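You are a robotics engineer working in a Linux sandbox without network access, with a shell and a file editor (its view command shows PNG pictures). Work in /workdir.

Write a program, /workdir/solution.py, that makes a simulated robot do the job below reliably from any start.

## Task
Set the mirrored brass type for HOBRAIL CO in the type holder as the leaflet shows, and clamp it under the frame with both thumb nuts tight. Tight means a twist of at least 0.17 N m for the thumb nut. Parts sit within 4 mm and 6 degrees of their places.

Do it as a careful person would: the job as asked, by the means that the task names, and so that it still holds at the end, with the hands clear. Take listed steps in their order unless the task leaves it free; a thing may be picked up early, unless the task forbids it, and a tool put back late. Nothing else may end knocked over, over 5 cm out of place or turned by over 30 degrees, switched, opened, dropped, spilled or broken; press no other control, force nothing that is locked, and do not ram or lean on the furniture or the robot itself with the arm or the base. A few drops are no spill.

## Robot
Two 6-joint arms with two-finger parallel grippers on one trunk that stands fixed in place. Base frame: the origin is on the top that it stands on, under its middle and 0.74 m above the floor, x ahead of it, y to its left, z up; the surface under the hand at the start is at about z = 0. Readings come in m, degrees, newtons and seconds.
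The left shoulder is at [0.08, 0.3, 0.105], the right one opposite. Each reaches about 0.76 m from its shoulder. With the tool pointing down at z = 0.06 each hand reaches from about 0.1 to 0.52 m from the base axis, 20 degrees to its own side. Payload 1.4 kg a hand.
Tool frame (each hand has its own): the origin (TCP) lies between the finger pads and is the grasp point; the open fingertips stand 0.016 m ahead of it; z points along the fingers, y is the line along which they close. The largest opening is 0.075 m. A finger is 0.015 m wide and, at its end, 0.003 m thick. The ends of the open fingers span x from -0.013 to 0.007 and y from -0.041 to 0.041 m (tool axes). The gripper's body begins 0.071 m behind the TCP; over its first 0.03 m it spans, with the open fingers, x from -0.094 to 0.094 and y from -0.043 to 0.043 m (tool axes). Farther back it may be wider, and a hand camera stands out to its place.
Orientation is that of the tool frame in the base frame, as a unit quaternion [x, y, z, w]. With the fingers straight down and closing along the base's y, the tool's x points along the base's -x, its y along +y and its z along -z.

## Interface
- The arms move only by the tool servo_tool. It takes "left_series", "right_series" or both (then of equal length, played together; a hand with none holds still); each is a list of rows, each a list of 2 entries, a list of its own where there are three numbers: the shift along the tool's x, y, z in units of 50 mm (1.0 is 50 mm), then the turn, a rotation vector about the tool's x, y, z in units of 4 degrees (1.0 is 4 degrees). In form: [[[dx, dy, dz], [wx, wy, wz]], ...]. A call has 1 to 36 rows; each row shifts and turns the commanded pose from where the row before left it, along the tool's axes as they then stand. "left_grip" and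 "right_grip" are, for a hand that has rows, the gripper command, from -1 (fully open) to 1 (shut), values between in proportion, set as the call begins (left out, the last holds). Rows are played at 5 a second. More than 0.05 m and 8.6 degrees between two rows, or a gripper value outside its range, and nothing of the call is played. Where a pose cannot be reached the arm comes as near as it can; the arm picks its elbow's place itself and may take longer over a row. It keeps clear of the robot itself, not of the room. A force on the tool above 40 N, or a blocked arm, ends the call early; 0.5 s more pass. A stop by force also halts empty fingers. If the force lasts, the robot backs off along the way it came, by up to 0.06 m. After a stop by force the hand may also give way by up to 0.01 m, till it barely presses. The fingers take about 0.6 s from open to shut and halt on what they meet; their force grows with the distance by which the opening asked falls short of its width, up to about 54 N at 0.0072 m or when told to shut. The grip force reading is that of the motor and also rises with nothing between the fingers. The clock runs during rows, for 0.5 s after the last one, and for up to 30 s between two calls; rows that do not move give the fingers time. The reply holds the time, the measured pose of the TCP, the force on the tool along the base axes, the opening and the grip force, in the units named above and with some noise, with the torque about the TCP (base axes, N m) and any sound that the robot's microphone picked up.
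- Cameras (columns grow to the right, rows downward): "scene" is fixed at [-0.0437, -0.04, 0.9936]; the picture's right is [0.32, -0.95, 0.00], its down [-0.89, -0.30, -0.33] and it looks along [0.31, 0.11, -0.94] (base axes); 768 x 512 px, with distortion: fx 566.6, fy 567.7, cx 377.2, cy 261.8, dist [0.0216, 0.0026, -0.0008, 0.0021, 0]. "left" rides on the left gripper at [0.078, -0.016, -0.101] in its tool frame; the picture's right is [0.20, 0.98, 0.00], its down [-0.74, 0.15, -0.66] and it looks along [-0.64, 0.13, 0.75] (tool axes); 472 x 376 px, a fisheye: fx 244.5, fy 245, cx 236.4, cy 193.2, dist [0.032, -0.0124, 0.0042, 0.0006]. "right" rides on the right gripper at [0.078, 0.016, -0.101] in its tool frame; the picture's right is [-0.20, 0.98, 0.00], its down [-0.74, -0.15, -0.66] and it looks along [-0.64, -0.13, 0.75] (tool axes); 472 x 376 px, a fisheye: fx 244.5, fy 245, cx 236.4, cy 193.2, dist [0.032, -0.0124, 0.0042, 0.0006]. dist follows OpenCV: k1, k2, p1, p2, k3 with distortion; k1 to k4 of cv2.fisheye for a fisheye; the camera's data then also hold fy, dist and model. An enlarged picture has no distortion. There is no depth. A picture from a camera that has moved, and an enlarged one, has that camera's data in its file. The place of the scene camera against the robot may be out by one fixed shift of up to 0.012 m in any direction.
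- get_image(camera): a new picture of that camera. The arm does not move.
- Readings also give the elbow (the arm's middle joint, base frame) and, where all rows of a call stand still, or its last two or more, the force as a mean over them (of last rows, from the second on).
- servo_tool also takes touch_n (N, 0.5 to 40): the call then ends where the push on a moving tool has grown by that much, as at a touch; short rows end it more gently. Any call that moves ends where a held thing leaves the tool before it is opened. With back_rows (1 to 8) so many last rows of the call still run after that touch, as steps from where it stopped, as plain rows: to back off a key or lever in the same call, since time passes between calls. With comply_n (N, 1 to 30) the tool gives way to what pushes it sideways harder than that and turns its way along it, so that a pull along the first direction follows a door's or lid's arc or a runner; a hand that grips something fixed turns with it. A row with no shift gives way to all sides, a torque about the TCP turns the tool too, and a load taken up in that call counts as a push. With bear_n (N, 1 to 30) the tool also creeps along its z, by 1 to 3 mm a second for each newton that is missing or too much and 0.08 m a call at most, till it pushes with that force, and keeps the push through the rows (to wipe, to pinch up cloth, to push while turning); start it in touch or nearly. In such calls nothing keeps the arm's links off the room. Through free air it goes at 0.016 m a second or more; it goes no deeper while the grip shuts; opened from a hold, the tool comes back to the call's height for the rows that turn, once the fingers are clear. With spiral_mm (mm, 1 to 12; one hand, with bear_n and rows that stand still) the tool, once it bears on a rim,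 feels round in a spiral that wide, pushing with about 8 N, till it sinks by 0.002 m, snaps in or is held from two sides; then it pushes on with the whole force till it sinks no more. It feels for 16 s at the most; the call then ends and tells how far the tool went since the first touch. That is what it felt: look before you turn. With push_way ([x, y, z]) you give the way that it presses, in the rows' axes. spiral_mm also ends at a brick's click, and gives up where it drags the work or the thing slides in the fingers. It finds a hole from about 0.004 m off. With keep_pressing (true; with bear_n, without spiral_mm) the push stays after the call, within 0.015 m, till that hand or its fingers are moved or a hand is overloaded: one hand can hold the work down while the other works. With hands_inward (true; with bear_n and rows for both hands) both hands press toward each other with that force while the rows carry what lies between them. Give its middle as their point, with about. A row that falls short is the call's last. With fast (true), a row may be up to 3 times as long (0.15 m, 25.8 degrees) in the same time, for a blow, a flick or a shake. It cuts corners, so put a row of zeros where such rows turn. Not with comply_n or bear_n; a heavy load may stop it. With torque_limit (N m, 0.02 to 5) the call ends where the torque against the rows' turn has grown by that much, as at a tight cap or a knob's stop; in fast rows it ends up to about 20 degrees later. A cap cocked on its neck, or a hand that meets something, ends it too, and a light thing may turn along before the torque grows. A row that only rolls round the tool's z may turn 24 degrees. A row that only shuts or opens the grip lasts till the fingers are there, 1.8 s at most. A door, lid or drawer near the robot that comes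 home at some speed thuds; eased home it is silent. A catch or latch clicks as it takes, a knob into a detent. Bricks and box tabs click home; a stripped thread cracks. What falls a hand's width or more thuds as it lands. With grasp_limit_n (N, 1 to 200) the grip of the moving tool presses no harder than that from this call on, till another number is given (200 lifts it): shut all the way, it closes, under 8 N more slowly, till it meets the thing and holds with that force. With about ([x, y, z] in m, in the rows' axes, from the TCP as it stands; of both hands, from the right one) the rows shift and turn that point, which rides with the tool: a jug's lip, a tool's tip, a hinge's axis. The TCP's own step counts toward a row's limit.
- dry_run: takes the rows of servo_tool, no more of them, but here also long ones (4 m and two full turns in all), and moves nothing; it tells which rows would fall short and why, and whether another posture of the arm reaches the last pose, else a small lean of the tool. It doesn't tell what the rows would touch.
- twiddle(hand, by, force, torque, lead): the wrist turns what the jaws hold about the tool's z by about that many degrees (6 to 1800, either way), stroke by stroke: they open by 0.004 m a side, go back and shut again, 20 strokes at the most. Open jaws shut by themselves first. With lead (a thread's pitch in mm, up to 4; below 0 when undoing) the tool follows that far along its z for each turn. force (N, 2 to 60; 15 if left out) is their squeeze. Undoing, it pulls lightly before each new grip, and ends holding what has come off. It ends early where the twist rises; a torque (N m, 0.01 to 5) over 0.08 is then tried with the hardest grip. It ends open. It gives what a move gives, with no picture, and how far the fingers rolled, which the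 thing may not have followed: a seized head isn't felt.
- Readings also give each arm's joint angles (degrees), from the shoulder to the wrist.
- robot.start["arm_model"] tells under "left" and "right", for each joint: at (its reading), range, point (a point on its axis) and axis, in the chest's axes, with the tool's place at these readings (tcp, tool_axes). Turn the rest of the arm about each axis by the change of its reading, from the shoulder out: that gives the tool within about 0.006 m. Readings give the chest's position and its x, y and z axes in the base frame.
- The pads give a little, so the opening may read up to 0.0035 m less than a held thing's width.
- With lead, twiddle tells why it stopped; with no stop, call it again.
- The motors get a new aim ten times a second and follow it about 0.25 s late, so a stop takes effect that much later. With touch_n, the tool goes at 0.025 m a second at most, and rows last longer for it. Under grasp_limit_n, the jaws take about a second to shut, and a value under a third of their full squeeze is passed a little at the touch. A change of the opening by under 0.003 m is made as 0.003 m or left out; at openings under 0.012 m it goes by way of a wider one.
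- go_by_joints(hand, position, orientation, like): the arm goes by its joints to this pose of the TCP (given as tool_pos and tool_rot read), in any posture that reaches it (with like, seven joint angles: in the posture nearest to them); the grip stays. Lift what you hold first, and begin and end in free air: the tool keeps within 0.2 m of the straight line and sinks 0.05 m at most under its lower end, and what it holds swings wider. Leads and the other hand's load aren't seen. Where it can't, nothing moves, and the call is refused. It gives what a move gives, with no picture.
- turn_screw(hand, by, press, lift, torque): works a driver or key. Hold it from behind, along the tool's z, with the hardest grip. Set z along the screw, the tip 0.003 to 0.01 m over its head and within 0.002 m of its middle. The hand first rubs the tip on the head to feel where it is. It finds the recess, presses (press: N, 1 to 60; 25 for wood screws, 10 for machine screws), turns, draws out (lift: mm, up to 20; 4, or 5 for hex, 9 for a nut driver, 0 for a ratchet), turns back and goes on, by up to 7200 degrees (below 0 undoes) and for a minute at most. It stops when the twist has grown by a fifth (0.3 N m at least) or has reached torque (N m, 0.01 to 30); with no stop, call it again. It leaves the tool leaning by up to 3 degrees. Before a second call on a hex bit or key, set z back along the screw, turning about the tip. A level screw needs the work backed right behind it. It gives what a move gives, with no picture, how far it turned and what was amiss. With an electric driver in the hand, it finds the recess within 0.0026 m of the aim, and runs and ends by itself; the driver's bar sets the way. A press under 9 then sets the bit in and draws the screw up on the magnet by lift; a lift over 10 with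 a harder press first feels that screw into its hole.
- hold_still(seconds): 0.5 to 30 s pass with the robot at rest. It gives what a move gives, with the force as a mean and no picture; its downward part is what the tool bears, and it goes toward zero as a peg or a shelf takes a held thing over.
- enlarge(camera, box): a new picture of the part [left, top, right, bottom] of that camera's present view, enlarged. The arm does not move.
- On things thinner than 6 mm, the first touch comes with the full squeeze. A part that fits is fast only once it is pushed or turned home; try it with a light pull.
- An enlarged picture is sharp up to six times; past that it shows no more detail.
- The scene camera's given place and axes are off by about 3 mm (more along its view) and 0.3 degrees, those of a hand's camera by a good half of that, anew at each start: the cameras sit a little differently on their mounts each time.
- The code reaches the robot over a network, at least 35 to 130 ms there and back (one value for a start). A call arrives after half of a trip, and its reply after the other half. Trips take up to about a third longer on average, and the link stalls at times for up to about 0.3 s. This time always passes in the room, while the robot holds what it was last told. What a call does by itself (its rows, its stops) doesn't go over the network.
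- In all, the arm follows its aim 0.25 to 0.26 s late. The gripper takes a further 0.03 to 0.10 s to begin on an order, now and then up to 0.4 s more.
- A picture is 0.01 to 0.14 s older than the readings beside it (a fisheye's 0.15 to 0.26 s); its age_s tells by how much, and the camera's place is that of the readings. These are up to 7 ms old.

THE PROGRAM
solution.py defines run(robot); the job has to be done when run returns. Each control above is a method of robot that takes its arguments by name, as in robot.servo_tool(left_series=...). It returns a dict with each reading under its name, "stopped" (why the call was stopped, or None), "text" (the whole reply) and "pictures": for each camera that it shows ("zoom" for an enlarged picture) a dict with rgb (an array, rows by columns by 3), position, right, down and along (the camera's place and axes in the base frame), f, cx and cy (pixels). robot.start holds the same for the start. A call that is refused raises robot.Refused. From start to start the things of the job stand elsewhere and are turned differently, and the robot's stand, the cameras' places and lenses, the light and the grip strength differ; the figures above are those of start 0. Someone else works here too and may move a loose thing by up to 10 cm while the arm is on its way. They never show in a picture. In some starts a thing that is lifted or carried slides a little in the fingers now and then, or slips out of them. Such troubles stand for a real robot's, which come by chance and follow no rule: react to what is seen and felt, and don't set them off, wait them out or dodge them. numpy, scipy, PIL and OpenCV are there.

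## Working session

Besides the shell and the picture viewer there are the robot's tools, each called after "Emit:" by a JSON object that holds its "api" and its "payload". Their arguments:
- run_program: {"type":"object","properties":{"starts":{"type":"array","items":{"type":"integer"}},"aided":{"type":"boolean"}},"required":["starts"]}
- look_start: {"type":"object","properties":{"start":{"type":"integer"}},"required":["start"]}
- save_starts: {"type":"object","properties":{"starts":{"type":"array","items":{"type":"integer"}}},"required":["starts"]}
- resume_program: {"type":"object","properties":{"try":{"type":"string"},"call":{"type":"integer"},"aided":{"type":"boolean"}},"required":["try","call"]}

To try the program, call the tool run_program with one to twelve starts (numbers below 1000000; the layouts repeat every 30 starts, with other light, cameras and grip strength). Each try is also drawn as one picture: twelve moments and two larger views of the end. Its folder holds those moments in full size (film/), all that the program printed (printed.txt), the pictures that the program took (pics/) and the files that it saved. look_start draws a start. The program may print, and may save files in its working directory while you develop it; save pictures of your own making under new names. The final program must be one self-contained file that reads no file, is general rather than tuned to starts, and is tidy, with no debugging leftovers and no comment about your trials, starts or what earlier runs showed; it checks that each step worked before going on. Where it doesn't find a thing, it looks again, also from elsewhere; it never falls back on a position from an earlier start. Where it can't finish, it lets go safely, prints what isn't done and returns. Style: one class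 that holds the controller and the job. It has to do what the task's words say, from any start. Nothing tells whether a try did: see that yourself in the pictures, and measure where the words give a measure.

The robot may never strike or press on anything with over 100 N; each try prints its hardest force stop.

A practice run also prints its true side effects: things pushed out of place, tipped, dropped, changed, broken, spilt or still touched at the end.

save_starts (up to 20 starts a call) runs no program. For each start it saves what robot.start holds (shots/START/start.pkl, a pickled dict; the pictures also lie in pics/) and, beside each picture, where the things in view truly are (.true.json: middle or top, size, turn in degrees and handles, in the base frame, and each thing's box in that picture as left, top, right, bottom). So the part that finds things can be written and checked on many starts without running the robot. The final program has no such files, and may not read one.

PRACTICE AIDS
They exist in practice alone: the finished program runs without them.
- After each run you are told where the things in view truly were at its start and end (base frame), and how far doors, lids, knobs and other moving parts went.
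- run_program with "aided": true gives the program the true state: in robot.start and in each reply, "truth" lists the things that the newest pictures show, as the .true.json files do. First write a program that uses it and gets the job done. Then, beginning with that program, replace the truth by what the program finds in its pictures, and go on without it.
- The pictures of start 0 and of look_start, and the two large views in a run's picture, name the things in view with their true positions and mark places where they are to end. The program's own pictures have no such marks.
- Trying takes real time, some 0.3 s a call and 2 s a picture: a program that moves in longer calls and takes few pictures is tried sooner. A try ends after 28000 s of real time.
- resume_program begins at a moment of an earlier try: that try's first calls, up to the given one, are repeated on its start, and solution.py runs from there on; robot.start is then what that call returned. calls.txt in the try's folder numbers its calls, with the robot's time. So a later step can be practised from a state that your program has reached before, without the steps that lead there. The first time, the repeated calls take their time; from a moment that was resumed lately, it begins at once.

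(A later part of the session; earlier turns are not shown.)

View /workdir/dev/a.png

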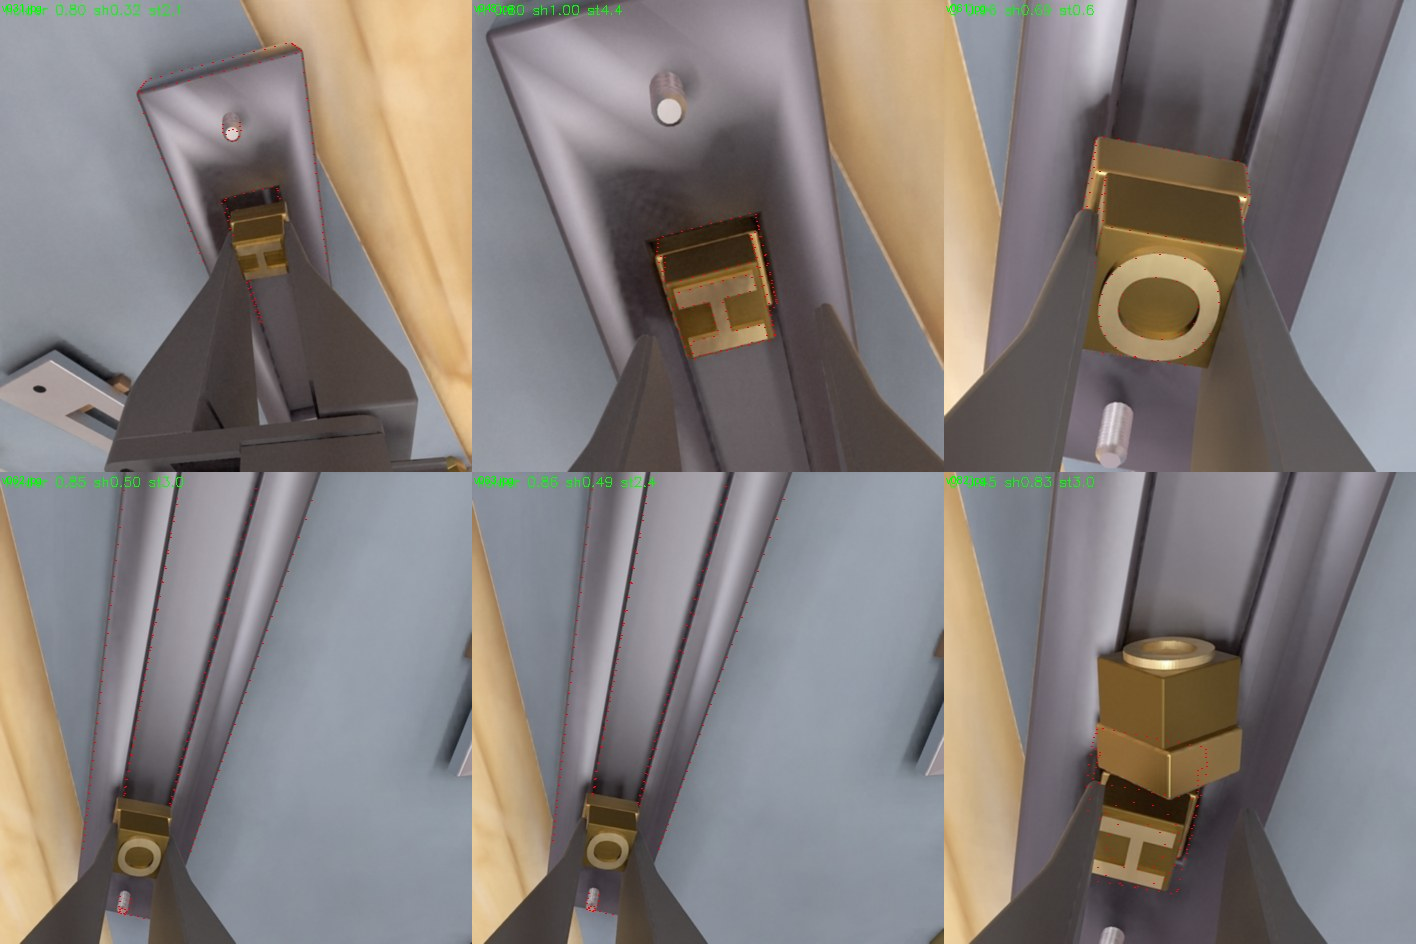

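```bash
cd /workdir; ls; wc -l src/*.py dev/*.py; cat dev/build.sh; cat src/a_head.py
```

```text
dev
pics
runs
shots
solution.py
src
start0
   315 src/a_head.py
   149 src/b_arm.py
   265 src/c_vision.py
   167 src/d_find.py
   156 src/e_plan.py
    82 src/f_job.py
    45 dev/ba.py
    32 dev/fit1.py
    29 dev/fit2.py
    12 dev/fit3.py
    40 dev/fit4.py
    55 dev/fit5.py
    16 dev/fit6.py
    31 dev/fit7.py
    27 dev/fit8.py
    25 dev/geo0.py
    71 dev/harness.py
    81 dev/lib0.py
  1134 dev/main.py
    13 dev/sheet.py
    26 dev/t_spot.py
    18 dev/v1.py
    67 dev/vis.py
  2856 total
#!/bin/bash
cd /workdir; cat src/[a-z]_*.py > dev/main.py
"""Sets the mirrored type HOBRAIL CO in its holder and clamps it under the frame.

Parts are found by fitting edge models of them to the camera pictures. Every fit also
refines an estimate of the arm's joint errors, and each grasp and each placement is aimed
from a fresh look through the hand's own camera.

Lengths are in mm and angles in degrees; poses are 4x4 matrices in the base frame.
"""
import itertools
from types import SimpleNamespace as Record

import cv2
import numpy as np
from numpy.lib.stride_tricks import sliding_window_view
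from scipy.ndimage import gaussian_filter1d, maximum_filter, maximum_filter1d
from scipy.spatial import ConvexHull
from scipy.spatial.transform import Rotation

HANDS = ("left", "right")
JOINTS = [0, 1, 3, 4, 5, 6]
STILL = [[0, 0, 0], [0, 0, 0]]

# The line in the leaflet's order, from the reader's right; "_" is the spacer.
LINE = "HOBRAIL_CO"
WIDTHS = {"H": 18.1, "O": 20.4, "B": 15.6, "R": 16.7, "A": 22.0, "I": 12.0, "L": 14.2, "_": 13.0, "C": 19.4}
# Outlines of the mirrored faces seen from above, as x y pairs.
GLYPHS = {
    "H": ["-7.6 7.9 -7.6 -7.9 -3.9 -7.9 -3.9 -1.1 4 -1.1 4 -7.9 7.6 -7.9 7.6 7.9 4 7.9 4 1.6 -3.9 1.6 -3.9 7.9"],
    "O": ["0 7.9 -3.6 7.4 -6.5 5.8 -8.3 3.2 -8.9 0 -8.3 -3.2 -6.5 -5.8 -3.6 -7.4 "
          "0 -7.9 3.6 -7.4 6.5 -5.8 8.3 -3.2 8.9 0 8.3 3.2 6.5 5.8 3.6 7.4",
          "0 5.4 -2.8 4.8 -4.6 2.8 -5.2 0 -4.6 -2.8 -2.8 -4.8 0 -5.4 2.8 -4.8 4.6 -2.8 5.2 0 4.6 2.8 2.8 4.8"],
    "B": ["-3.5 7.4 -4.9 6.1 -5.5 4.5 -5.3 2.2 -3.3 .5 -5.1 -.5 -6.1 -1.9 -6.3 -4.3 -5.6 -6.2 -4.5 -7.2 "
          "-2.1 -7.9 6.4 -7.9 6.4 7.9 -1.2 7.9",
          "-3.3 -2.4 -1.6 -1 3.4 -1 3.4 -5.6 -1.5 -5.6 -3.3 -4.3", "-2.5 4.4 -1 5.5 3.4 5.5 3.4 1.5 -1 1.5 -2.4 2.4"],
    "R": ["6.9 7.9 -1.7 7.9 -3.6 7.3 -5.2 6.2 -6.2 4.3 -6 1.7 -5 0 -3 -1.4 -6.9 -7.9 -3.4 -7.9 .3 -1.9 "
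          "3.9 -1.9 3.9 -7.9 6.9 -7.9", "-3 4.1 -1.3 5.4 3.9 5.4 3.9 .7 -1.3 .7 -3 2"],
    "A": ["-2.4 7.9 -9.5 -7.9 -5.6 -7.9 -3.7 -3.9 3.7 -3.9 5.6 -7.9 9.5 -7.9 2.4 7.9", "0 5.4 2.8 -1.3 -2.8 -1.3"],
    "I": ["-2.1 7.9 -2.1 -7.9 2.1 -7.9 2.1 7.9"],
    "L": ["5.6 7.9 2.5 7.9 2.5 -5.5 -5.6 -5.5 -5.6 -7.9 5.6 -7.9"],
    "C": ["-5.7 6.7 -8 3.9 -4.9 3.1 -3.8 4.5 -2.1 5.3 .2 5.5 2 5.1 3.5 3.9 4.6 1.3 4.6 -.9 3.5 -3.7 1.5 -5.1 "
          "-1 -5.4 -3.5 -4.6 -5.3 -2.5 -8.2 -3.5 -6.4 -6.1 -3 -7.6 0 -7.9 3.2 -7.4 5.8 -6 7.6 -3.4 8.3 0 "
          "7.8 3.3 6.4 5.7 4.4 7.1 1.1 8 -3.1 7.8"],
}
BOARD_TOP, BOARD_SIZE = 12.0, (840.0, 330.0)
FOOT_DEPTH, FOOT_TOP, HEAD_DEPTH, HEAD_TOP, FACE_TOP = 22.0, 10.0, 18.6, 23.2, 25.0
HOLDER_SIZE, SLOT_SIZE, SLOT_FLOOR = (261.0, 55.5, 22.0), (174.4, 23.2), 12.0
STUD_X, STUD_TOP = 114.8, 36.0
FRAME_SIZE, WINDOW_SIZE, FRAME_REST = (257.0, 49.5, 8.0), (174.9, 20.2), 8.0
NUT_RADIUS, NUT_HEIGHT = 12.0, 15.0

# A finger's corners in the tool frame as (x, distance outward from its pad, z).
FINGER = np.array([[-4, 0, 16], [6, 0, 16], [-4, 3, 16], [6, 3, 16], [8, 0, 8], [8, 4, 8], [-15, 0, 2], [-15, 4, 2],
                   [-62, 0, -62], [-62, 22, -62], [14, 0, -62], [14, 26, -50]], float)
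TIP = np.array([1.0, 0.0, 16.0])


def rotation(vector):
    return cv2.Rodrigues(np.radians(np.asarray(vector, float)))[0]


def turn_of(matrix):
    return np.degrees(Rotation.from_matrix(matrix[:3, :3]).as_rotvec())


def pose(place=(0, 0, 0), turn=(0, 0, 0)):
    """The pose at a place, turned by a rotation vector or a matrix."""
    matrix = np.eye(4)
    matrix[:3, :3] = turn if np.ndim(turn) == 2 else rotation(turn)
    matrix[:3, 3] = place
    return matrix


def inverse(matrix):
    return pose(-matrix[:3, :3].T @ matrix[:3, 3], matrix[:3, :3].T)


def carry(matrix, points):
    return np.asarray(points, float) @ matrix[:3, :3].T + matrix[:3, 3]


def nudged(matrix, step):
    """The pose shifted by step[:3] and turned about its own origin by step[3:], in base axes."""
    return pose(matrix[:3, 3] + step[:3], rotation(step[3:]) @ matrix[:3, :3])


def difference(new, old):
    """The step for which nudged(old, step) is new."""
    return np.r_[new[:3, 3] - old[:3, 3], turn_of(new[:3, :3] @ old[:3, :3].T)]


def lever(offset):
    """Maps a small step about one point to the same step about a point at that offset."""
    matrix = np.eye(6)
    matrix[:3, 3:] = np.radians(np.cross(np.eye(3), offset).T)
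    return matrix


def spread_along(matrix, deviations):
    """The covariance of a step with these deviations along and about a pose's own axes."""
    root = np.kron(np.eye(2), matrix[:3, :3]) * deviations
    return root @ root.T


def orthonormal(columns):
    u, _, vt = np.linalg.svd(np.array(columns, float).T)
    return u @ vt


def heading(vector):
    return np.degrees(np.arctan2(vector[1], vector[0]))


def wrapped(angle):
    return (angle + 180) % 360 - 180


def pointing_down(place, yaw, lean=0.0):
    """A tool pose with the fingers down, leaning forward, and the camera looking toward yaw."""
    return pose(place, rotation([0, 0, yaw]) @ rotation([0, 180 - lean, 0]))


def rectangle(length, width, z):
    return np.array([[-length, -width, 2 * z], [length, -width, 2 * z], [length, width, 2 * z], [-length, width, 2 * z]]) / 2


def circle(x, radius, z, count=16):
    angles = np.arange(count) * 2 * np.pi / count
    radius *= 1 + 1.6 / count ** 2 * 2
    return np.c_[x + radius * np.cos(angles), radius * np.sin(angles), np.full(count, z)]


def outline(points):
    return list(zip(points, np.roll(points, -1, 0)))


def box_edges(length, width, bottom, top):
    low, high = rectangle(length, width, bottom), rectangle(length, width, top)
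    return outline(low) + outline(high) + list(zip(low, high))


def box_corners(low, high):
    return np.array(list(itertools.product(*zip(low, high))), float)


def solid(points):
    """The planes that bound the convex hull of the points."""
    return np.unique(ConvexHull(points).equations.round(6) + 0.0, axis=0)


def ring_solids(outer, inner, bottom, top):
    (length, width), (gap_x, gap_y) = np.array(outer[:2]) / 2, np.array(inner) / 2
    return [solid(box_corners(low, high)) for side in (-1, 1) for low, high in (
        ((-length, side * gap_y, bottom), (length, side * width, top)),
        ((side * gap_x, -width, bottom), (side * length, width, top)))]


def placed(solids, matrix):
    back = inverse(matrix)
    return [planes @ back for planes in solids]


def hidden(points, eye, solids):
    """Which points have a solid between them and the eye."""
    result = np.zeros(np.broadcast_shapes(points.shape, eye.shape)[:-1], bool)
    for planes in solids:
        near = points @ planes[:, :3].T + planes[:, 3] + 0.15
        far = eye @ planes[:, :3].T + planes[:, 3] + 0.15
        crossing = near / (near - far + 1e-9)
        enter = np.where(near > 0, np.where(far > 0, 2, crossing), 0).max(-1)
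        result |= enter < np.where(far > 0, crossing, 1).min(-1)
    return result


def clearance(points, solids):
    """How far the nearest point stays outside the solids, at least."""
    return min(((points @ planes[:, :3].T + planes[:, 3]).max(1).min() for planes in solids), default=np.inf)


def make_shape(name, edges, solids, corners, step, flanks=()):
    """Samples a part's edges. Flanks (start, end, normal) on round faces show only on the outline."""
    points, runs, normals = [], [], []
    for start, end, normal in [(*edge, np.zeros(3)) for edge in edges] + list(flanks):
        start, end = np.array(start, float), np.array(end, float)
        count = max(1, round(np.linalg.norm(end - start) / step))
        points += [start + (end - start) * (i + 0.5) / count for i in range(count)]
        runs += [(end - start) / count] * count
        normals += [normal] * count
    return Record(name=name, points=np.array(points), runs=np.array(runs), normals=np.array(normals),
                  solids=solids, corners=corners, glyph=None, rests=[np.eye(4)], period=180)


def round_flanks(x, radius, bottom, top):
    return [((x + radius * c, radius * s, bottom), (x + radius * c, radius * s, top), np.array([c, s, 0]))
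            for c, s in zip(np.cos(np.arange(24) * np.pi / 12), np.sin(np.arange(24) * np.pi / 12))]


def resting(corners, turn):
    """The pose in which a part so turned lies on z = 0, with its middle over the origin."""
    turned = corners @ rotation(turn).T
    middle = (turned.min(0) + turned.max(0)) / 2
    return pose([-middle[0], -middle[1], -turned[:, 2].min()], turn)


def block_shape(letter):
    x, foot, head = WIDTHS[letter] / 2, FOOT_DEPTH / 2, HEAD_DEPTH / 2
    half = [(foot, 0), (foot, FOOT_TOP), (head, FOOT_TOP), (head, HEAD_TOP)]
    profile = half + [(-y, z) for y, z in half[::-1]]
    sides = [np.array([(side, y, z) for y, z in profile]) for side in (-x, x)]
    edges = outline(sides[0]) + outline(sides[1]) + list(zip(*sides))
    loops = [np.array(text.split(), float).reshape(-1, 2) for text in GLYPHS.get(letter, [])]
    faces = [np.c_[loop, np.full(len(loop), FACE_TOP)] for loop in loops]
    solids = [solid(box_corners((-x, -foot, 0), (x, foot, FOOT_TOP))),
              solid(box_corners((-x, -head, 0), (x, head, HEAD_TOP)))]
    shape = make_shape(letter, edges + [edge for face in faces for edge in outline(face)], solids,
                       np.vstack(sides + faces[:1]), 2.2)
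    shape.period = 180 if letter in "HOI_" else 360
    tipped = 90 + np.degrees(np.arctan2(foot - head, HEAD_TOP - FOOT_TOP))
    turns = [(0, 0, 0), (0, 90, 0), (tipped, 0, 0), (0, 180, 0), (0, -90, 0), (-tipped, 0, 0)]
    shape.rests = [resting(shape.corners, turn) for turn in turns[:4 if shape.period == 180 else 6]]
    shape.width, shape.plane = 2 * x, FACE_TOP if loops else HEAD_TOP
    shape.grasps = grasp_choices([(1, HEAD_DEPTH, [0, 0, 13.3]), (0, 2 * x, [0, 0, 8]), (2, shape.plane, [0, 0, shape.plane / 2])])
    rim = np.vstack([np.linspace(FINGER[a], FINGER[b], 40) for a, b in ((0, 6), (6, 8), (1, 4), (4, 10))])
    for grasp in shape.grasps:
        # To be set, a block must stand proud of the fingers on the side that meets its neighbour.
        pads = carry(grasp.pose, rim)
        excess = max(0, pads[pads[:, 2] < HEAD_TOP + 0.5, 0].max(initial=0) - x + 0.5)
        grasp.final = grasp.axis == 1 and grasp.pose[2, 2] < -0.85 and excess < x + 2.5
        grasp.pose[0, 3] -= excess * grasp.final
    if loops:
        mask = cv2.fillPoly(np.zeros((240, 240), np.uint8), [np.int32(loop * 10 + 120) for loop in loops], 255)
        grid = np.array(list(itertools.product(np.arange(-x + 1, x - 0.9, 0.8), np.arange(-8.4, 8.5, 0.8))))
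        cells = np.int32(grid * 10 + 120)
        shape.glyph = Record(points=np.c_[grid, np.full(len(grid), FACE_TOP)],
                             ink=cv2.GaussianBlur(mask, (0, 0), 4)[cells[:, 1], cells[:, 0]] / 255)
    return shape


def nut_shape():
    face, low, high = circle(0, 10.85, NUT_HEIGHT, 24), circle(0, 11.65, 4.8, 24), circle(0, 11.65, 13.6, 24)
    edges = outline(face) + outline(low) + outline(circle(0, 3.7, NUT_HEIGHT, 12))
    shape = make_shape("nut", edges, [solid(np.vstack([face, low, high]) * [0.99, 0.99, 1])],
                       np.vstack([face, low, high, circle(0, 6, 0, 12)]), 2.5, round_flanks(0, 11.8, 5, 13.6))
    shape.rests += [resting(shape.corners, turn) for turn in ((90, 0, 0), (0, 180, 0))]
    shape.width, shape.plane, shape.period = 2 * NUT_RADIUS, NUT_HEIGHT, 0
    shape.grasps = grasp_choices([(1, 24, [0, 0, 8])])
    return shape


def grasp_choices(axes):
    """Tool poses in a part's frame, for (closing axis, width, point between the fingertips) entries."""
    choices = []
    for (axis, width, point), sign, angle in itertools.product(axes, (1, -1), range(0, 360, 15)):
        closing = sign * np.eye(3)[axis]
        forward = rotation(closing * angle) @ -np.eye(3)[0 if axis == 2 else 2]
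        turn = np.c_[np.cross(closing, forward), closing, forward]
        tip = point + np.array([0, 0, 5 * abs(turn[2, 0])])
        choices.append(Record(pose=pose(tip - turn @ TIP, turn), width=width, axis=axis))
    return choices


def holder_shape():
    length, width, top = HOLDER_SIZE
    edges = box_edges(length, width, 0, top) + box_edges(*SLOT_SIZE, SLOT_FLOOR, top)
    solids = ring_solids(HOLDER_SIZE, SLOT_SIZE, 0, top)
    solids.append(solid(np.vstack([rectangle(length, width, z) for z in (0, SLOT_FLOOR)])))
    flanks = []
    for x in (-STUD_X, STUD_X):
        edges += outline(circle(x, 2.05, STUD_TOP, 8))
        flanks += round_flanks(x, 3, top, STUD_TOP - 1)
        solids.append(solid(np.vstack([circle(x, 2.6, top, 8), circle(x, 2.6, STUD_TOP - 1, 8)])))
    shape = make_shape("holder", edges, solids, np.vstack([rectangle(length, width, z) for z in (0, top)]), 4, flanks)
    shape.plane = top
    return shape


def frame_shape():
    length, width, top = FRAME_SIZE
    edges = box_edges(length, width, 0, top) + box_edges(*WINDOW_SIZE, 0, top)
    edges += outline(circle(-STUD_X, 3.25, top, 12)) + outline(circle(STUD_X, 3.25, top, 12))
    shape = make_shape("frame", edges, ring_solids(FRAME_SIZE, WINDOW_SIZE, 0, top),
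                       np.vstack([rectangle(length, width, z) for z in (0, top)]), 4)
    shape.plane = top
    return shape


def joined(shape, others):
    """A shape with other (shape, pose) pairs fixed to it."""
    members = [(shape, np.eye(4))] + others
    return Record(**{**vars(shape),
                     "points": np.vstack([carry(where, member.points) for member, where in members]),
                     "runs": np.vstack([member.runs @ where[:3, :3].T for member, where in members]),
                     "normals": np.vstack([member.normals @ where[:3, :3].T for member, where in members]),
                     "solids": [planes for member, where in members for planes in placed(member.solids, where)]})


def board_shape():
    top = rectangle(*BOARD_SIZE, 0)
    shape = make_shape("board", outline(top), [], top, 12)
    shape.plane = 0
    return shape


def pad_shape(opening):
    """The outline of both pads near their tips, in the tool frame."""
    edges = [edge for y in (-opening / 2, opening / 2) for edge in
             (((-3.5, y, 16), (5.5, y, 16)), ((-4.5, y, 15.4), (-12.5, y, 6)))]
    return make_shape("pads", edges, [], FINGER, 1.0)


def hand_hulls(opening):
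    """The corners of the two fingers, the gripper's body and the wrist, in the tool frame."""
    fingers = [(FINGER + [0, opening / 2, 0]) * [1, side, 1] for side in (-1, 1)]
    return fingers + [box_corners((-70, -45, -100), (42, 45, -66)), box_corners((-32, -32, -220), (32, 32, -100))]
```

```bash
cd /workdir; cat src/b_arm.py src/c_vision.py
```

```text
class TypeSetter:
    """Controls both arms and does the job."""

    def __init__(self, robot):
        self.robot = robot
        self.state = robot.start
        self.random = np.random.default_rng(0)
        self.arms = {hand: self.make_arm(hand) for hand in HANDS}
        self.scene = Record(lens=robot.start["pictures"]["scene"], errors=np.zeros(1), spread=np.eye(1) * 8.0 ** 2)
        self.shapes = {letter: block_shape(letter) for letter in WIDTHS}
        self.shapes.update(nut=nut_shape(), holder=holder_shape(), frame=frame_shape())
        self.holder, self.frame = self.make_part("holder"), self.make_part("frame")
        self.blocks = [self.make_part(letter) for letter in LINE]
        self.nuts = [self.make_part("nut") for _ in range(2)]
        self.parts = [self.holder, self.frame] + self.blocks + self.nuts
        self.board = None

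    def make_part(self, name):
        """A part's record: pose is where it lies, seat its pose in the holder once it is set."""
        return Record(shape=self.shapes[name], pose=None, rest=0, seat=None)

    # ---- Kinematics ----

    def make_arm(self, hand):
        start = self.robot.start
        model, lens = start["arm_model"][hand], start["pictures"][hand]
        chest = pose(np.array(start["chest position"]) * 1000, orthonormal(start["chest axes"]))
        axes = np.array(model["axis"], float)[JOINTS] @ chest[:3, :3].T
        # The unknown errors: six joint offsets, the sag of three joints and a shift of the whole arm.
        deviations = np.array([2.0] * 6 + [1.0] * 3 + [6.0, 6.0, 1.5])
        return Record(zero=np.array(model["at"], float)[JOINTS], limits=np.array(model["range"], float)[JOINTS],
                      points=carry(chest, np.array(model["point"])[JOINTS] * 1000),
                      axes=axes / np.linalg.norm(axes, axis=1, keepdims=True),
                      tool=chest @ pose(np.array(model["tcp"]) * 1000, orthonormal(model["tool_axes"])),
                      lens=lens, mount=inverse(self.reading(hand)) @ self.camera_pose(lens), mount_error=np.zeros(3),
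                      errors=np.zeros(12), spread=np.diag(deviations ** 2), load=None, grasp=None, aim=None,
                      side=1 if hand == "left" else -1)

    def reading(self, hand):
        return pose(np.array(self.state[hand + "_tool_pos"]) * 1000,
                    Rotation.from_quat(self.state[hand + "_tool_rot"]).as_matrix())

    def joints(self, hand):
        return np.array(self.state[hand + "_joint angles"], float)[JOINTS]

    def opening(self, hand):
        return self.state[hand + "_grip_width"] * 1000

    def forward(self, hand, joints):
        """The tool's pose at these joint angles and its change per degree of each."""
        arm, matrix = self.arms[hand], np.eye(4)
        axes, points = np.empty((6, 3)), np.empty((6, 3))
        for i in range(6):
            axes[i], points[i] = matrix[:3, :3] @ arm.axes[i], carry(matrix, arm.points[i])
            turn = rotation(arm.axes[i] * (joints[i] - arm.zero[i]))
            matrix = matrix @ pose(arm.points[i] - turn @ arm.points[i], turn)
        matrix = matrix @ arm.tool
        return matrix, np.vstack([np.radians(np.cross(axes, matrix[:3, 3] - points)).T, axes.T])

    def corrected(self, hand, joints):
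        """The tool's true pose at these readings and its change with the arm's errors."""
        errors = self.arms[hand].errors
        jacobian = self.forward(hand, joints)[1]
        load = -jacobian[2, 1:4] / 5
        matrix, jacobian = self.forward(hand, joints + errors[:6] + np.r_[0, load * errors[6:9], 0, 0])
        matrix[:3, 3] += errors[9:]
        return matrix, np.hstack([jacobian, jacobian[:, 1:4] * load, np.eye(6, 3)])

    def tool(self, hand):
        """The best estimate of the tool's true pose."""
        joints = self.joints(hand)
        return self.corrected(hand, joints)[0] @ inverse(self.forward(hand, joints)[0]) @ self.reading(hand)

    def solve(self, hand, target):
        """The joint readings that put the tool at a true pose, or None if there are none."""
        arm = self.arms[hand]
        bearing = heading(target[:2, 3] - arm.points[0, :2])
        joints = np.array([bearing * arm.axes[0, 2], 20, 85, 70, 90, 0.0])
        joints[5] = wrapped(heading(-target[:3, 0]) - bearing) * self.forward(hand, joints)[1][5, 5]
        for _ in range(20):
            matrix, jacobian = self.corrected(hand, joints)
            error = difference(target, matrix)
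            if abs(error).max() < 0.02:
                return joints if self.slack(hand, joints) > 0 else None
            jacobian = jacobian[:, :6]
            step = np.linalg.solve(jacobian.T @ jacobian + 1e-3 * np.eye(6), jacobian.T @ error)
            joints = joints + step / max(1, abs(step).max() / 30)
        return None

    def slack(self, hand, joints):
        """How far the joints are from their limits."""
        limits = self.arms[hand].limits
        return min((joints - limits[:, 0]).min(), (limits[:, 1] - joints).min())

    # ---- Motion ----

    def call(self, name, **arguments):
        reply = getattr(self.robot, name)(**arguments)
        if "t" in reply:
            self.state = reply
        return reply

    def rows(self, start, end, step):
        """Rows that lead from one pose to another in a straight line."""
        change = inverse(start) @ end
        shift, turn = change[:3, 3], turn_of(change)
        count = int(max(1, np.ceil(np.linalg.norm(shift) / step), np.ceil(np.linalg.norm(turn) / min(8, step))))
        return [[(rotation(turn * i / count).T @ shift / count / 50).tolist(), (turn / count / 4).tolist()]
                for i in range(count)]

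    def play(self, hand, rows, **options):
        """Plays rows and tells whether they ran to their end."""
        for first in range(0, len(rows), 36):
            if self.call("servo_tool", **{hand + "_series": rows[first:first + 36]}, **options)["stopped"]:
                return False
        return True

    def move(self, hand, *targets, step=15, settle=1, onward=False, **options):
        """Moves the tool straight through true poses, from where it is or onward from its last aim."""
        arm = self.arms[hand]
        here, rows = arm.aim if onward else self.reading(hand), []
        for target in targets:
            joints = self.solve(hand, target)
            there = self.reading(hand) @ inverse(self.tool(hand)) @ target if joints is None else self.forward(hand, joints)[0]
            rows += self.rows(here, there, step)
            here = arm.aim = there
        return self.play(hand, rows + [STILL] * settle, **options)

    def shift(self, hand, offset, **options):
        """Moves the tool by an offset along the base axes."""
        return self.move(hand, pose(offset) @ self.tool(hand), **options)

    def grip(self, hand, opening, **options):
        command = float(np.clip(1 - 2 * opening / 75, -1, 1))
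        self.play(hand, [STILL] * 3, **{hand + "_grip": command}, **options)

    def travel(self, hand, target, height=85):
        """Rises, swings over to a pose by the joints and comes down on it."""
        here = self.tool(hand)
        start, end = (pose([0, 0, max(0, height - matrix[2, 3])]) @ matrix for matrix in (here, target))
        first, last = self.solve(hand, start), self.solve(hand, end)
        first = self.joints(hand) if first is None else first
        last = self.solve(hand, target) if last is None else last
        count = int(abs(last - first).max() / 6) + 1
        way = [self.corrected(hand, first + (last - first) * i / count)[0] for i in range(count + 1)]
        for matrix in way[1:-1]:
            matrix[2, 3] = max(matrix[2, 3], height)
        return self.move(hand, *way, target, step=35, settle=2)

    # ---- Pictures ----

    @staticmethod
    def camera_pose(picture):
        return pose(np.array(picture["position"]) * 1000, orthonormal([picture[key] for key in ("right", "down", "along")]))

    def frame_box(self, camera, points):
        """The part of a camera's view that holds the points, or None if they are out of sight."""
        lens = self.scene.lens if camera == "scene" else self.arms[camera].lens
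        eye = self.camera_pose(lens) if camera == "scene" else self.tool(camera) @ self.arms[camera].mount
        local = carry(inverse(eye), points)
        radius = np.linalg.norm(local[:, :2], axis=1) + 1e-9
        angle = np.arctan2(radius, local[:, 2])
        reach = np.tan(np.minimum(angle, 1.4)) if camera == "scene" else angle * (1 + lens["dist"][0] * angle ** 2)
        pixels = local[:, :2] * (reach / radius * lens["f"])[:, None] + [lens["cx"], lens["cy"]]
        size = np.array(lens["rgb"].shape[1::-1])
        low, high = np.clip(pixels.min(0), 0, size), np.clip(pixels.max(0), 0, size)
        if (high - low).min() < 4:
            return None
        half = np.minimum(np.maximum((high - low) / 2, size / 12), 135 if camera != "scene" else size / 2)
        middle = np.clip((low + high) / 2, half, size - half)
        return np.r_[middle - half, middle + half].clip(0).tolist()

    def shoot(self, camera, points):
        """An enlarged picture of the points, with the camera's corrected pose."""
        box = self.frame_box(camera, points)
        if box is None:
            return None
        picture = self.call("enlarge", camera=camera, box=box)["pictures"]["zoom"]
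        view = Record(camera=camera, image=cv2.GaussianBlur(np.log(picture["rgb"].astype(np.float32) + 25), (0, 0), 0.6),
                      focal=picture["f"], centre=np.array([picture["cx"], picture["cy"]]), given=self.camera_pose(picture))
        self.register(view)
        return view

    def register(self, view):
        """Works out, from the present calibration, where a picture was taken and what blocks its view."""
        if view.camera == "scene":
            view.pose = pose([0, 0, self.scene.errors[0]]) @ view.given
            view.device, view.pivot, view.basis = self.scene, view.pose[:3, 3], np.eye(6)[:, 2:3]
            view.jitter, view.blockers = np.diag([0.1, 0.1, 0.1, 0.05, 0.05, 0.01]) ** 2, []
            return
        hand = view.camera
        arm, tool = self.arms[hand], self.tool(hand)
        view.pose = tool @ pose(arm.mount_error) @ inverse(self.reading(hand)) @ view.given
        view.device, view.pivot, view.basis = arm, tool[:3, 3], self.corrected(hand, self.joints(hand))[1]
        view.jitter = np.diag([1.8, 1.8, 1.3, 0.4, 0.4, 0.4]) ** 2
        view.blockers = placed([solid(hull) - [0, 0, 0, 0.5] for hull in hand_hulls(self.opening(hand))], tool)

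    @staticmethod
    def project(view, points):
        """The pixels of points, and which of them lie in the picture."""
        local = (points - view.pose[:3, 3]) @ view.pose[:3, :3]
        pixels = local[..., :2] / np.maximum(local[..., 2:], 1) * view.focal + view.centre
        inside = (local[..., 2] > 20) & (pixels > 2).all(-1) & (pixels < np.array(view.image.shape[1::-1]) - 3).all(-1)
        return pixels, inside

    @staticmethod
    def sample(view, pixels):
        return cv2.remap(view.image, pixels.astype(np.float32), None, cv2.INTER_LINEAR, borderMode=cv2.BORDER_REPLICATE)

    @staticmethod
    def facing(shape, eye):
        """Which of a shape's edge points show from an eye given in its own frame."""
        sight = eye - shape.points
        across = abs((sight * shape.normals).sum(-1)) <= 0.13 * np.linalg.norm(sight[..., :2], axis=-1)
        return across & ~hidden(shape.points, eye, shape.solids)

    def obstacles(self, *but):
        """The solids of all parts but the given ones."""
        return [planes for part in self.parts if all(part is not other for other in but)
                and (where := self.whereabouts(part)) is not None for planes in placed(part.shape.solids, where)]

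    def whereabouts(self, part):
        for hand, arm in self.arms.items():
            if arm.load is part:
                return self.tool(hand) @ inverse(arm.grasp)
        return part.pose if part.seat is None else self.holder.pose @ part.seat

    # ---- Model fitting ----

    def edge_profiles(self, view, shape, where, shown, reach):
        """Looks for edges across each model edge: their offsets, strengths and change with the pose."""
        points = carry(where, shape.points[shown])
        pixels, inside = self.project(view, points)
        run = self.project(view, points + shape.runs[shown] @ where[:3, :3].T)[0] - pixels
        length = np.linalg.norm(run, axis=1, keepdims=True) + 1e-6
        along = run / length
        across = along @ [[0, 1], [-1, 0]]
        grid = (pixels[:, None, None] + across[:, None, None] * np.arange(-reach - 2, reach + 3)[:, None]
                + (along * length.clip(2, 20))[:, None, None] * np.linspace(-0.4, 0.4, 5)[:, None, None])
        profile = self.sample(view, grid.reshape(len(points), -1, 2)).reshape(len(points), 5, -1, 3).mean(1)
        slope = np.sqrt(((profile[:, 2:] - profile[:, :-2]) ** 2).mean(2))
        before, here, after = slope[:, :-2], slope[:, 1:-1], slope[:, 2:]
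        offsets = np.arange(-reach, reach + 1) + np.clip((before - after) / np.minimum(before - 2 * here + after, -1e-6) / 2, -0.5, 0.5)
        strengths = ((here > before) & (here >= after) & inside[:, None]) * here ** 2 / (here ** 2 + 0.05 ** 2)
        depth = np.maximum((points - view.pose[:3, 3]) @ view.pose[:3, 2], 1)[:, None]
        pull = np.c_[across * view.focal, -(across * (pixels - view.centre)).sum(1)] / depth @ view.pose[:3, :3].T
        return offsets, strengths, np.c_[pull, np.radians(np.cross(points - where[:3, 3], pull))]

    def fit(self, view, shape, guess, spread, occluders, start=None):
        """Fits a shape's pose to the picture's edges, given a guess with a covariance; None if it is out of sight."""
        where = guess if start is None else start
        prior, eye = np.linalg.inv(spread), view.pose[:3, 3]

        def showing():
            points = carry(where, shape.points)
            shown = self.facing(shape, carry(inverse(where), eye))
            total = shown.sum()
            shown &= self.project(view, points)[1]
            shown[shown] = ~hidden(points[shown], eye, occluders)
            return shown, shown.sum() / total

        shown, share = showing()
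        if shown.sum() < 16:
            return None
        jacobian = self.edge_profiles(view, shape, where, shown, 1)[2]
        scale = np.sqrt((jacobian[:, :3] ** 2).sum(1).mean())
        search = spread if start is None else np.linalg.inv(prior + jacobian.T @ jacobian / len(jacobian) * 4 / scale ** 2)
        blur = min(14, np.sqrt(np.einsum("ij,jk,ik", jacobian, search, jacobian) / len(jacobian)) / 1.5)
        while blur > 1:
            reach = int(blur * 5) + 3
            _, strengths, jacobian = self.edge_profiles(view, shape, where, shown, reach)
            reward = (0.7 * np.minimum(gaussian_filter1d(strengths, blur) * blur * 2.5, 1)
                      + 0.3 * gaussian_filter1d(maximum_filter1d(strengths, int(blur) + 1), blur / 2))
            reward[:, [0, -1]] = reward.mean()
            step, moved = np.zeros(6), difference(where, guess)
            for _ in range(5):
                trials = step + self.random.standard_normal((700, 6)) @ np.linalg.cholesky(search).T
                trials[0] = step
                cells = np.clip(np.rint(trials @ jacobian.T).astype(int) + reach, 0, 2 * reach)
                merit = 400 * reward[np.arange(len(reward)), cells].mean(1) - (((trials + moved) @ prior) * (trials + moved)).sum(1)
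                best = trials[np.argsort(-merit)[:30]]
                step, search = best[:8].mean(0), 0.7 * np.cov(best.T) + 0.3 * search
            where = nudged(where, step)
            search = np.linalg.inv(prior + jacobian.T @ jacobian / len(jacobian) * 9 / blur ** 2)
            blur /= 2.4
        shown, share = showing()
        if shown.sum() < 16:
            return None
        for width in np.array([2, 1.6, 1.3, 1.1, 1, 1, 1]) * max(0.8, scale / 4):
            offsets, strengths, jacobian = self.edge_profiles(view, shape, where, shown, int(3 * width) + 1)
            weights = strengths * np.exp(-0.5 * (offsets / width) ** 2)
            total = weights.sum(1)
            trust = total / (total + 0.15)
            gain = min(1, 60 / len(total)) / max(0.8, scale / 4) ** 2
            information = prior + gain * (jacobian.T * trust) @ jacobian
            pull = gain * (jacobian.T * trust) @ ((weights * offsets).sum(1) / (total + 1e-9))
            where = nudged(where, np.linalg.solve(information, pull - prior @ difference(where, guess)))
        moved = difference(where, guess)
        return Record(shape=shape, pose=where, guess=guess, spread=np.linalg.inv(information), prior=spread, share=share,
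                      score=np.minimum(weights.max(1) * 1.2, 1).mean(), strain=np.sqrt(moved @ prior @ moved), shown=shown, view=view)

    def view_spread(self, view, where, place, turn):
        """How far a lying part may seem to be from its guess: by its own freedom and by the camera's errors."""
        move = lever(where[:3, 3] - view.pivot)
        camera = view.basis @ view.device.spread @ view.basis.T + view.jitter
        return move @ camera @ move.T + np.diag([place, place, 0.4, 0.15, 0.15, turn]) ** 2

    def absorb(self, found):
        """Learns the camera's errors from a fit, and returns the part's pose as it then appears."""
        view, device = found.view, found.view.device
        gain = -device.spread @ (lever(found.guess[:3, 3] - view.pivot) @ view.basis).T @ np.linalg.inv(found.prior)
        device.errors = device.errors + gain @ difference(found.pose, found.guess)
        device.spread = device.spread - gain @ (found.prior - found.spread) @ gain.T
        relative = inverse(view.pose) @ found.pose
        self.register(view)
        return view.pose @ relative

    def glyph_match(self, view, shape, where, occluders):
        """How well the block's top shows its letter, from -1 to 1."""
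        points = carry(where, shape.glyph.points)
        pixels, shown = self.project(view, points)
        shown &= ~hidden(points, view.pose[:3, 3], occluders)
        if shown.mean() < 0.5:
            return 0.0
        return np.nan_to_num(np.corrcoef(self.sample(view, pixels[None, shown])[0].mean(1), shape.glyph.ink[shown])[0, 1])

    # ---- Search on a plane ----

    def edge_maps(self, view, centre, radius, cell):
        """Edge strength in eight directions, on a grid in the level plane through centre."""
        half = int(radius / cell)
        steps = np.arange(-2 * half, 2 * half + 1) * cell / 2
        points = np.dstack([*np.meshgrid(steps, steps), np.zeros((len(steps),) * 2)]) + centre
        pixels, inside = self.project(view, points)
        image = cv2.GaussianBlur(self.sample(view, pixels), (0, 0), 0.8)
        dx, dy = (cv2.Sobel(image, cv2.CV_32F, i, 1 - i, scale=0.25) for i in (1, 0))
        power, cos, sin = (dx * dx + dy * dy).mean(2) + 1e-9, (dx * dx - dy * dy).mean(2), 2 * (dx * dy).mean(2)
        ridge = (power / cv2.dilate(power, np.ones((3, 3)))) ** 2
        strength = inside * ridge * power / (power + 0.06 ** 2)
        layers = []
        for angle in np.arange(8) * np.pi / 4:
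            match = np.maximum(0, (cos * float(np.cos(angle)) + sin * float(np.sin(angle))) / power) ** 2
            layers.append(cv2.GaussianBlur(cv2.dilate(strength * match, np.ones((3, 3))), (0, 0), 1.0)[::2, ::2])
        return Record(layers=np.array(layers), origin=centre - [half * cell, half * cell, 0], cell=cell, eye=view.pose[:3, 3])

    @staticmethod
    def cast(maps, points):
        """The cells of the edge maps in which points appear."""
        rays = points - maps.eye
        scale = (maps.origin[2] - maps.eye[2]) / np.minimum(rays[..., 2:], -5)
        return (maps.eye + rays * scale - maps.origin)[..., :2] / maps.cell

    def blank(self, maps, corners, margin):
        """Wipes the edges of a known thing from the maps."""
        mask = np.zeros(maps.layers.shape[1:], np.uint8)
        hull = cv2.convexHull(np.int32(self.cast(maps, corners).clip(-2e4, 2e4)))
        cv2.polylines(cv2.fillConvexPoly(mask, hull, 1), [hull], True, 1, int(2 * margin / maps.cell) + 1)
        maps.layers[:, mask > 0] = 0

    def sweep(self, maps, shape, guess, yaws, radius, peaks=1):
        """Scores a part turned by each yaw and shifted about a guess; returns (score, pose) pairs, best first."""
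        stride = max(1, len(shape.points) // 170)
        shape = Record(points=shape.points[::stride], runs=shape.runs[::stride], normals=shape.normals[::stride],
                       solids=shape.solids, corners=shape.corners)
        middle = carry(guess, shape.corners).mean(0)
        lying = np.array([pose(middle, [0, 0, yaw]) @ pose(-middle) @ guess for yaw in yaws])
        turns, places = lying[:, :3, :3], lying[:, None, :3, 3]
        shown = self.facing(shape, (maps.eye - places) @ turns)
        cells, ends = (self.cast(maps, points @ turns.transpose(0, 2, 1) + places)
                       for points in (shape.points, shape.points + shape.runs))
        runs = ends - cells
        weights = (np.linalg.norm(runs, axis=-1).clip(0, 4 / maps.cell) * shown).astype(np.float32)
        bins = np.rint(np.arctan2(runs[..., 1], runs[..., 0]) * 8 / np.pi + 4).astype(int) % 8
        span = int(radius / maps.cell)
        windows = sliding_window_view(maps.layers, (2 * span + 1,) * 2, axis=(1, 2))
        cells = np.rint(cells).astype(int) - span
        shown &= ((cells >= 0) & (cells < windows.shape[1])).all(-1)
        results = []
        for i, use in enumerate(shown):
            scores = np.tensordot(weights[i, use], windows[bins[i, use], cells[i, use, 1], cells[i, use, 0]], 1)
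            for _ in range(peaks):
                row, column = np.unravel_index(scores.argmax(), scores.shape)
                offset = np.array([column - span, row - span, 0]) * maps.cell
                results.append((scores[row, column] / weights[i].sum(), pose(offset) @ lying[i]))
                scores[max(0, row - 20):row + 21, max(0, column - 20):column + 21] = 0
        return sorted(results, key=lambda result: -result[0])

    def locate(self, view, part, guess, place, turn):
        """Finds a lying part near a guess that is good to place (mm) and turn (degrees); None if it is not there."""
        shape, spread = part.shape, self.view_spread(view, guess, place, turn)
        size = np.ptp(shape.corners[:, 0]) / 2
        cell = 1.0 if size < 30 else 2.0
        radius, swing = 2.5 * np.sqrt(spread[0, 0] + spread[1, 1]), 2.5 * np.sqrt(spread[5, 5])
        count = int(swing * size / cell / 100)
        maps = self.edge_maps(view, guess[:3, 3] + [0, 0, shape.plane], radius + size + 45, cell)
        starts = self.sweep(maps, shape, guess, np.linspace(-swing, swing, 2 * count + 3) * (count > 0), radius)
        occluders = view.blockers + self.obstacles(part)
        fits = [self.fit(view, shape, guess, spread, occluders, start) for start in (None, starts[0][1], starts[1][1])]
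        fits = [found for found in fits if found is not None]
        return max(fits, key=lambda found: found.score - 0.003 * found.strain ** 2, default=None)

    # ---- Calibration ----

    def calibrate_mount(self, hand):
        """Finds where the camera sits against the open fingertips."""
        arm, pads = self.arms[hand], pad_shape(self.opening(hand))
        tool = self.tool(hand)
        view = self.shoot(hand, carry(tool, box_corners((-16, -46, 0), (12, 46, 22))))
        found = self.fit(view, pads, tool, spread_along(tool, [2, 2, 2, 0.01, 0.01, 0.01]), [])
        if found is None or found.score < 0.7:
            return False
        arm.mount_error = arm.mount_error - (inverse(tool) @ found.pose)[:3, 3]
        return True
```

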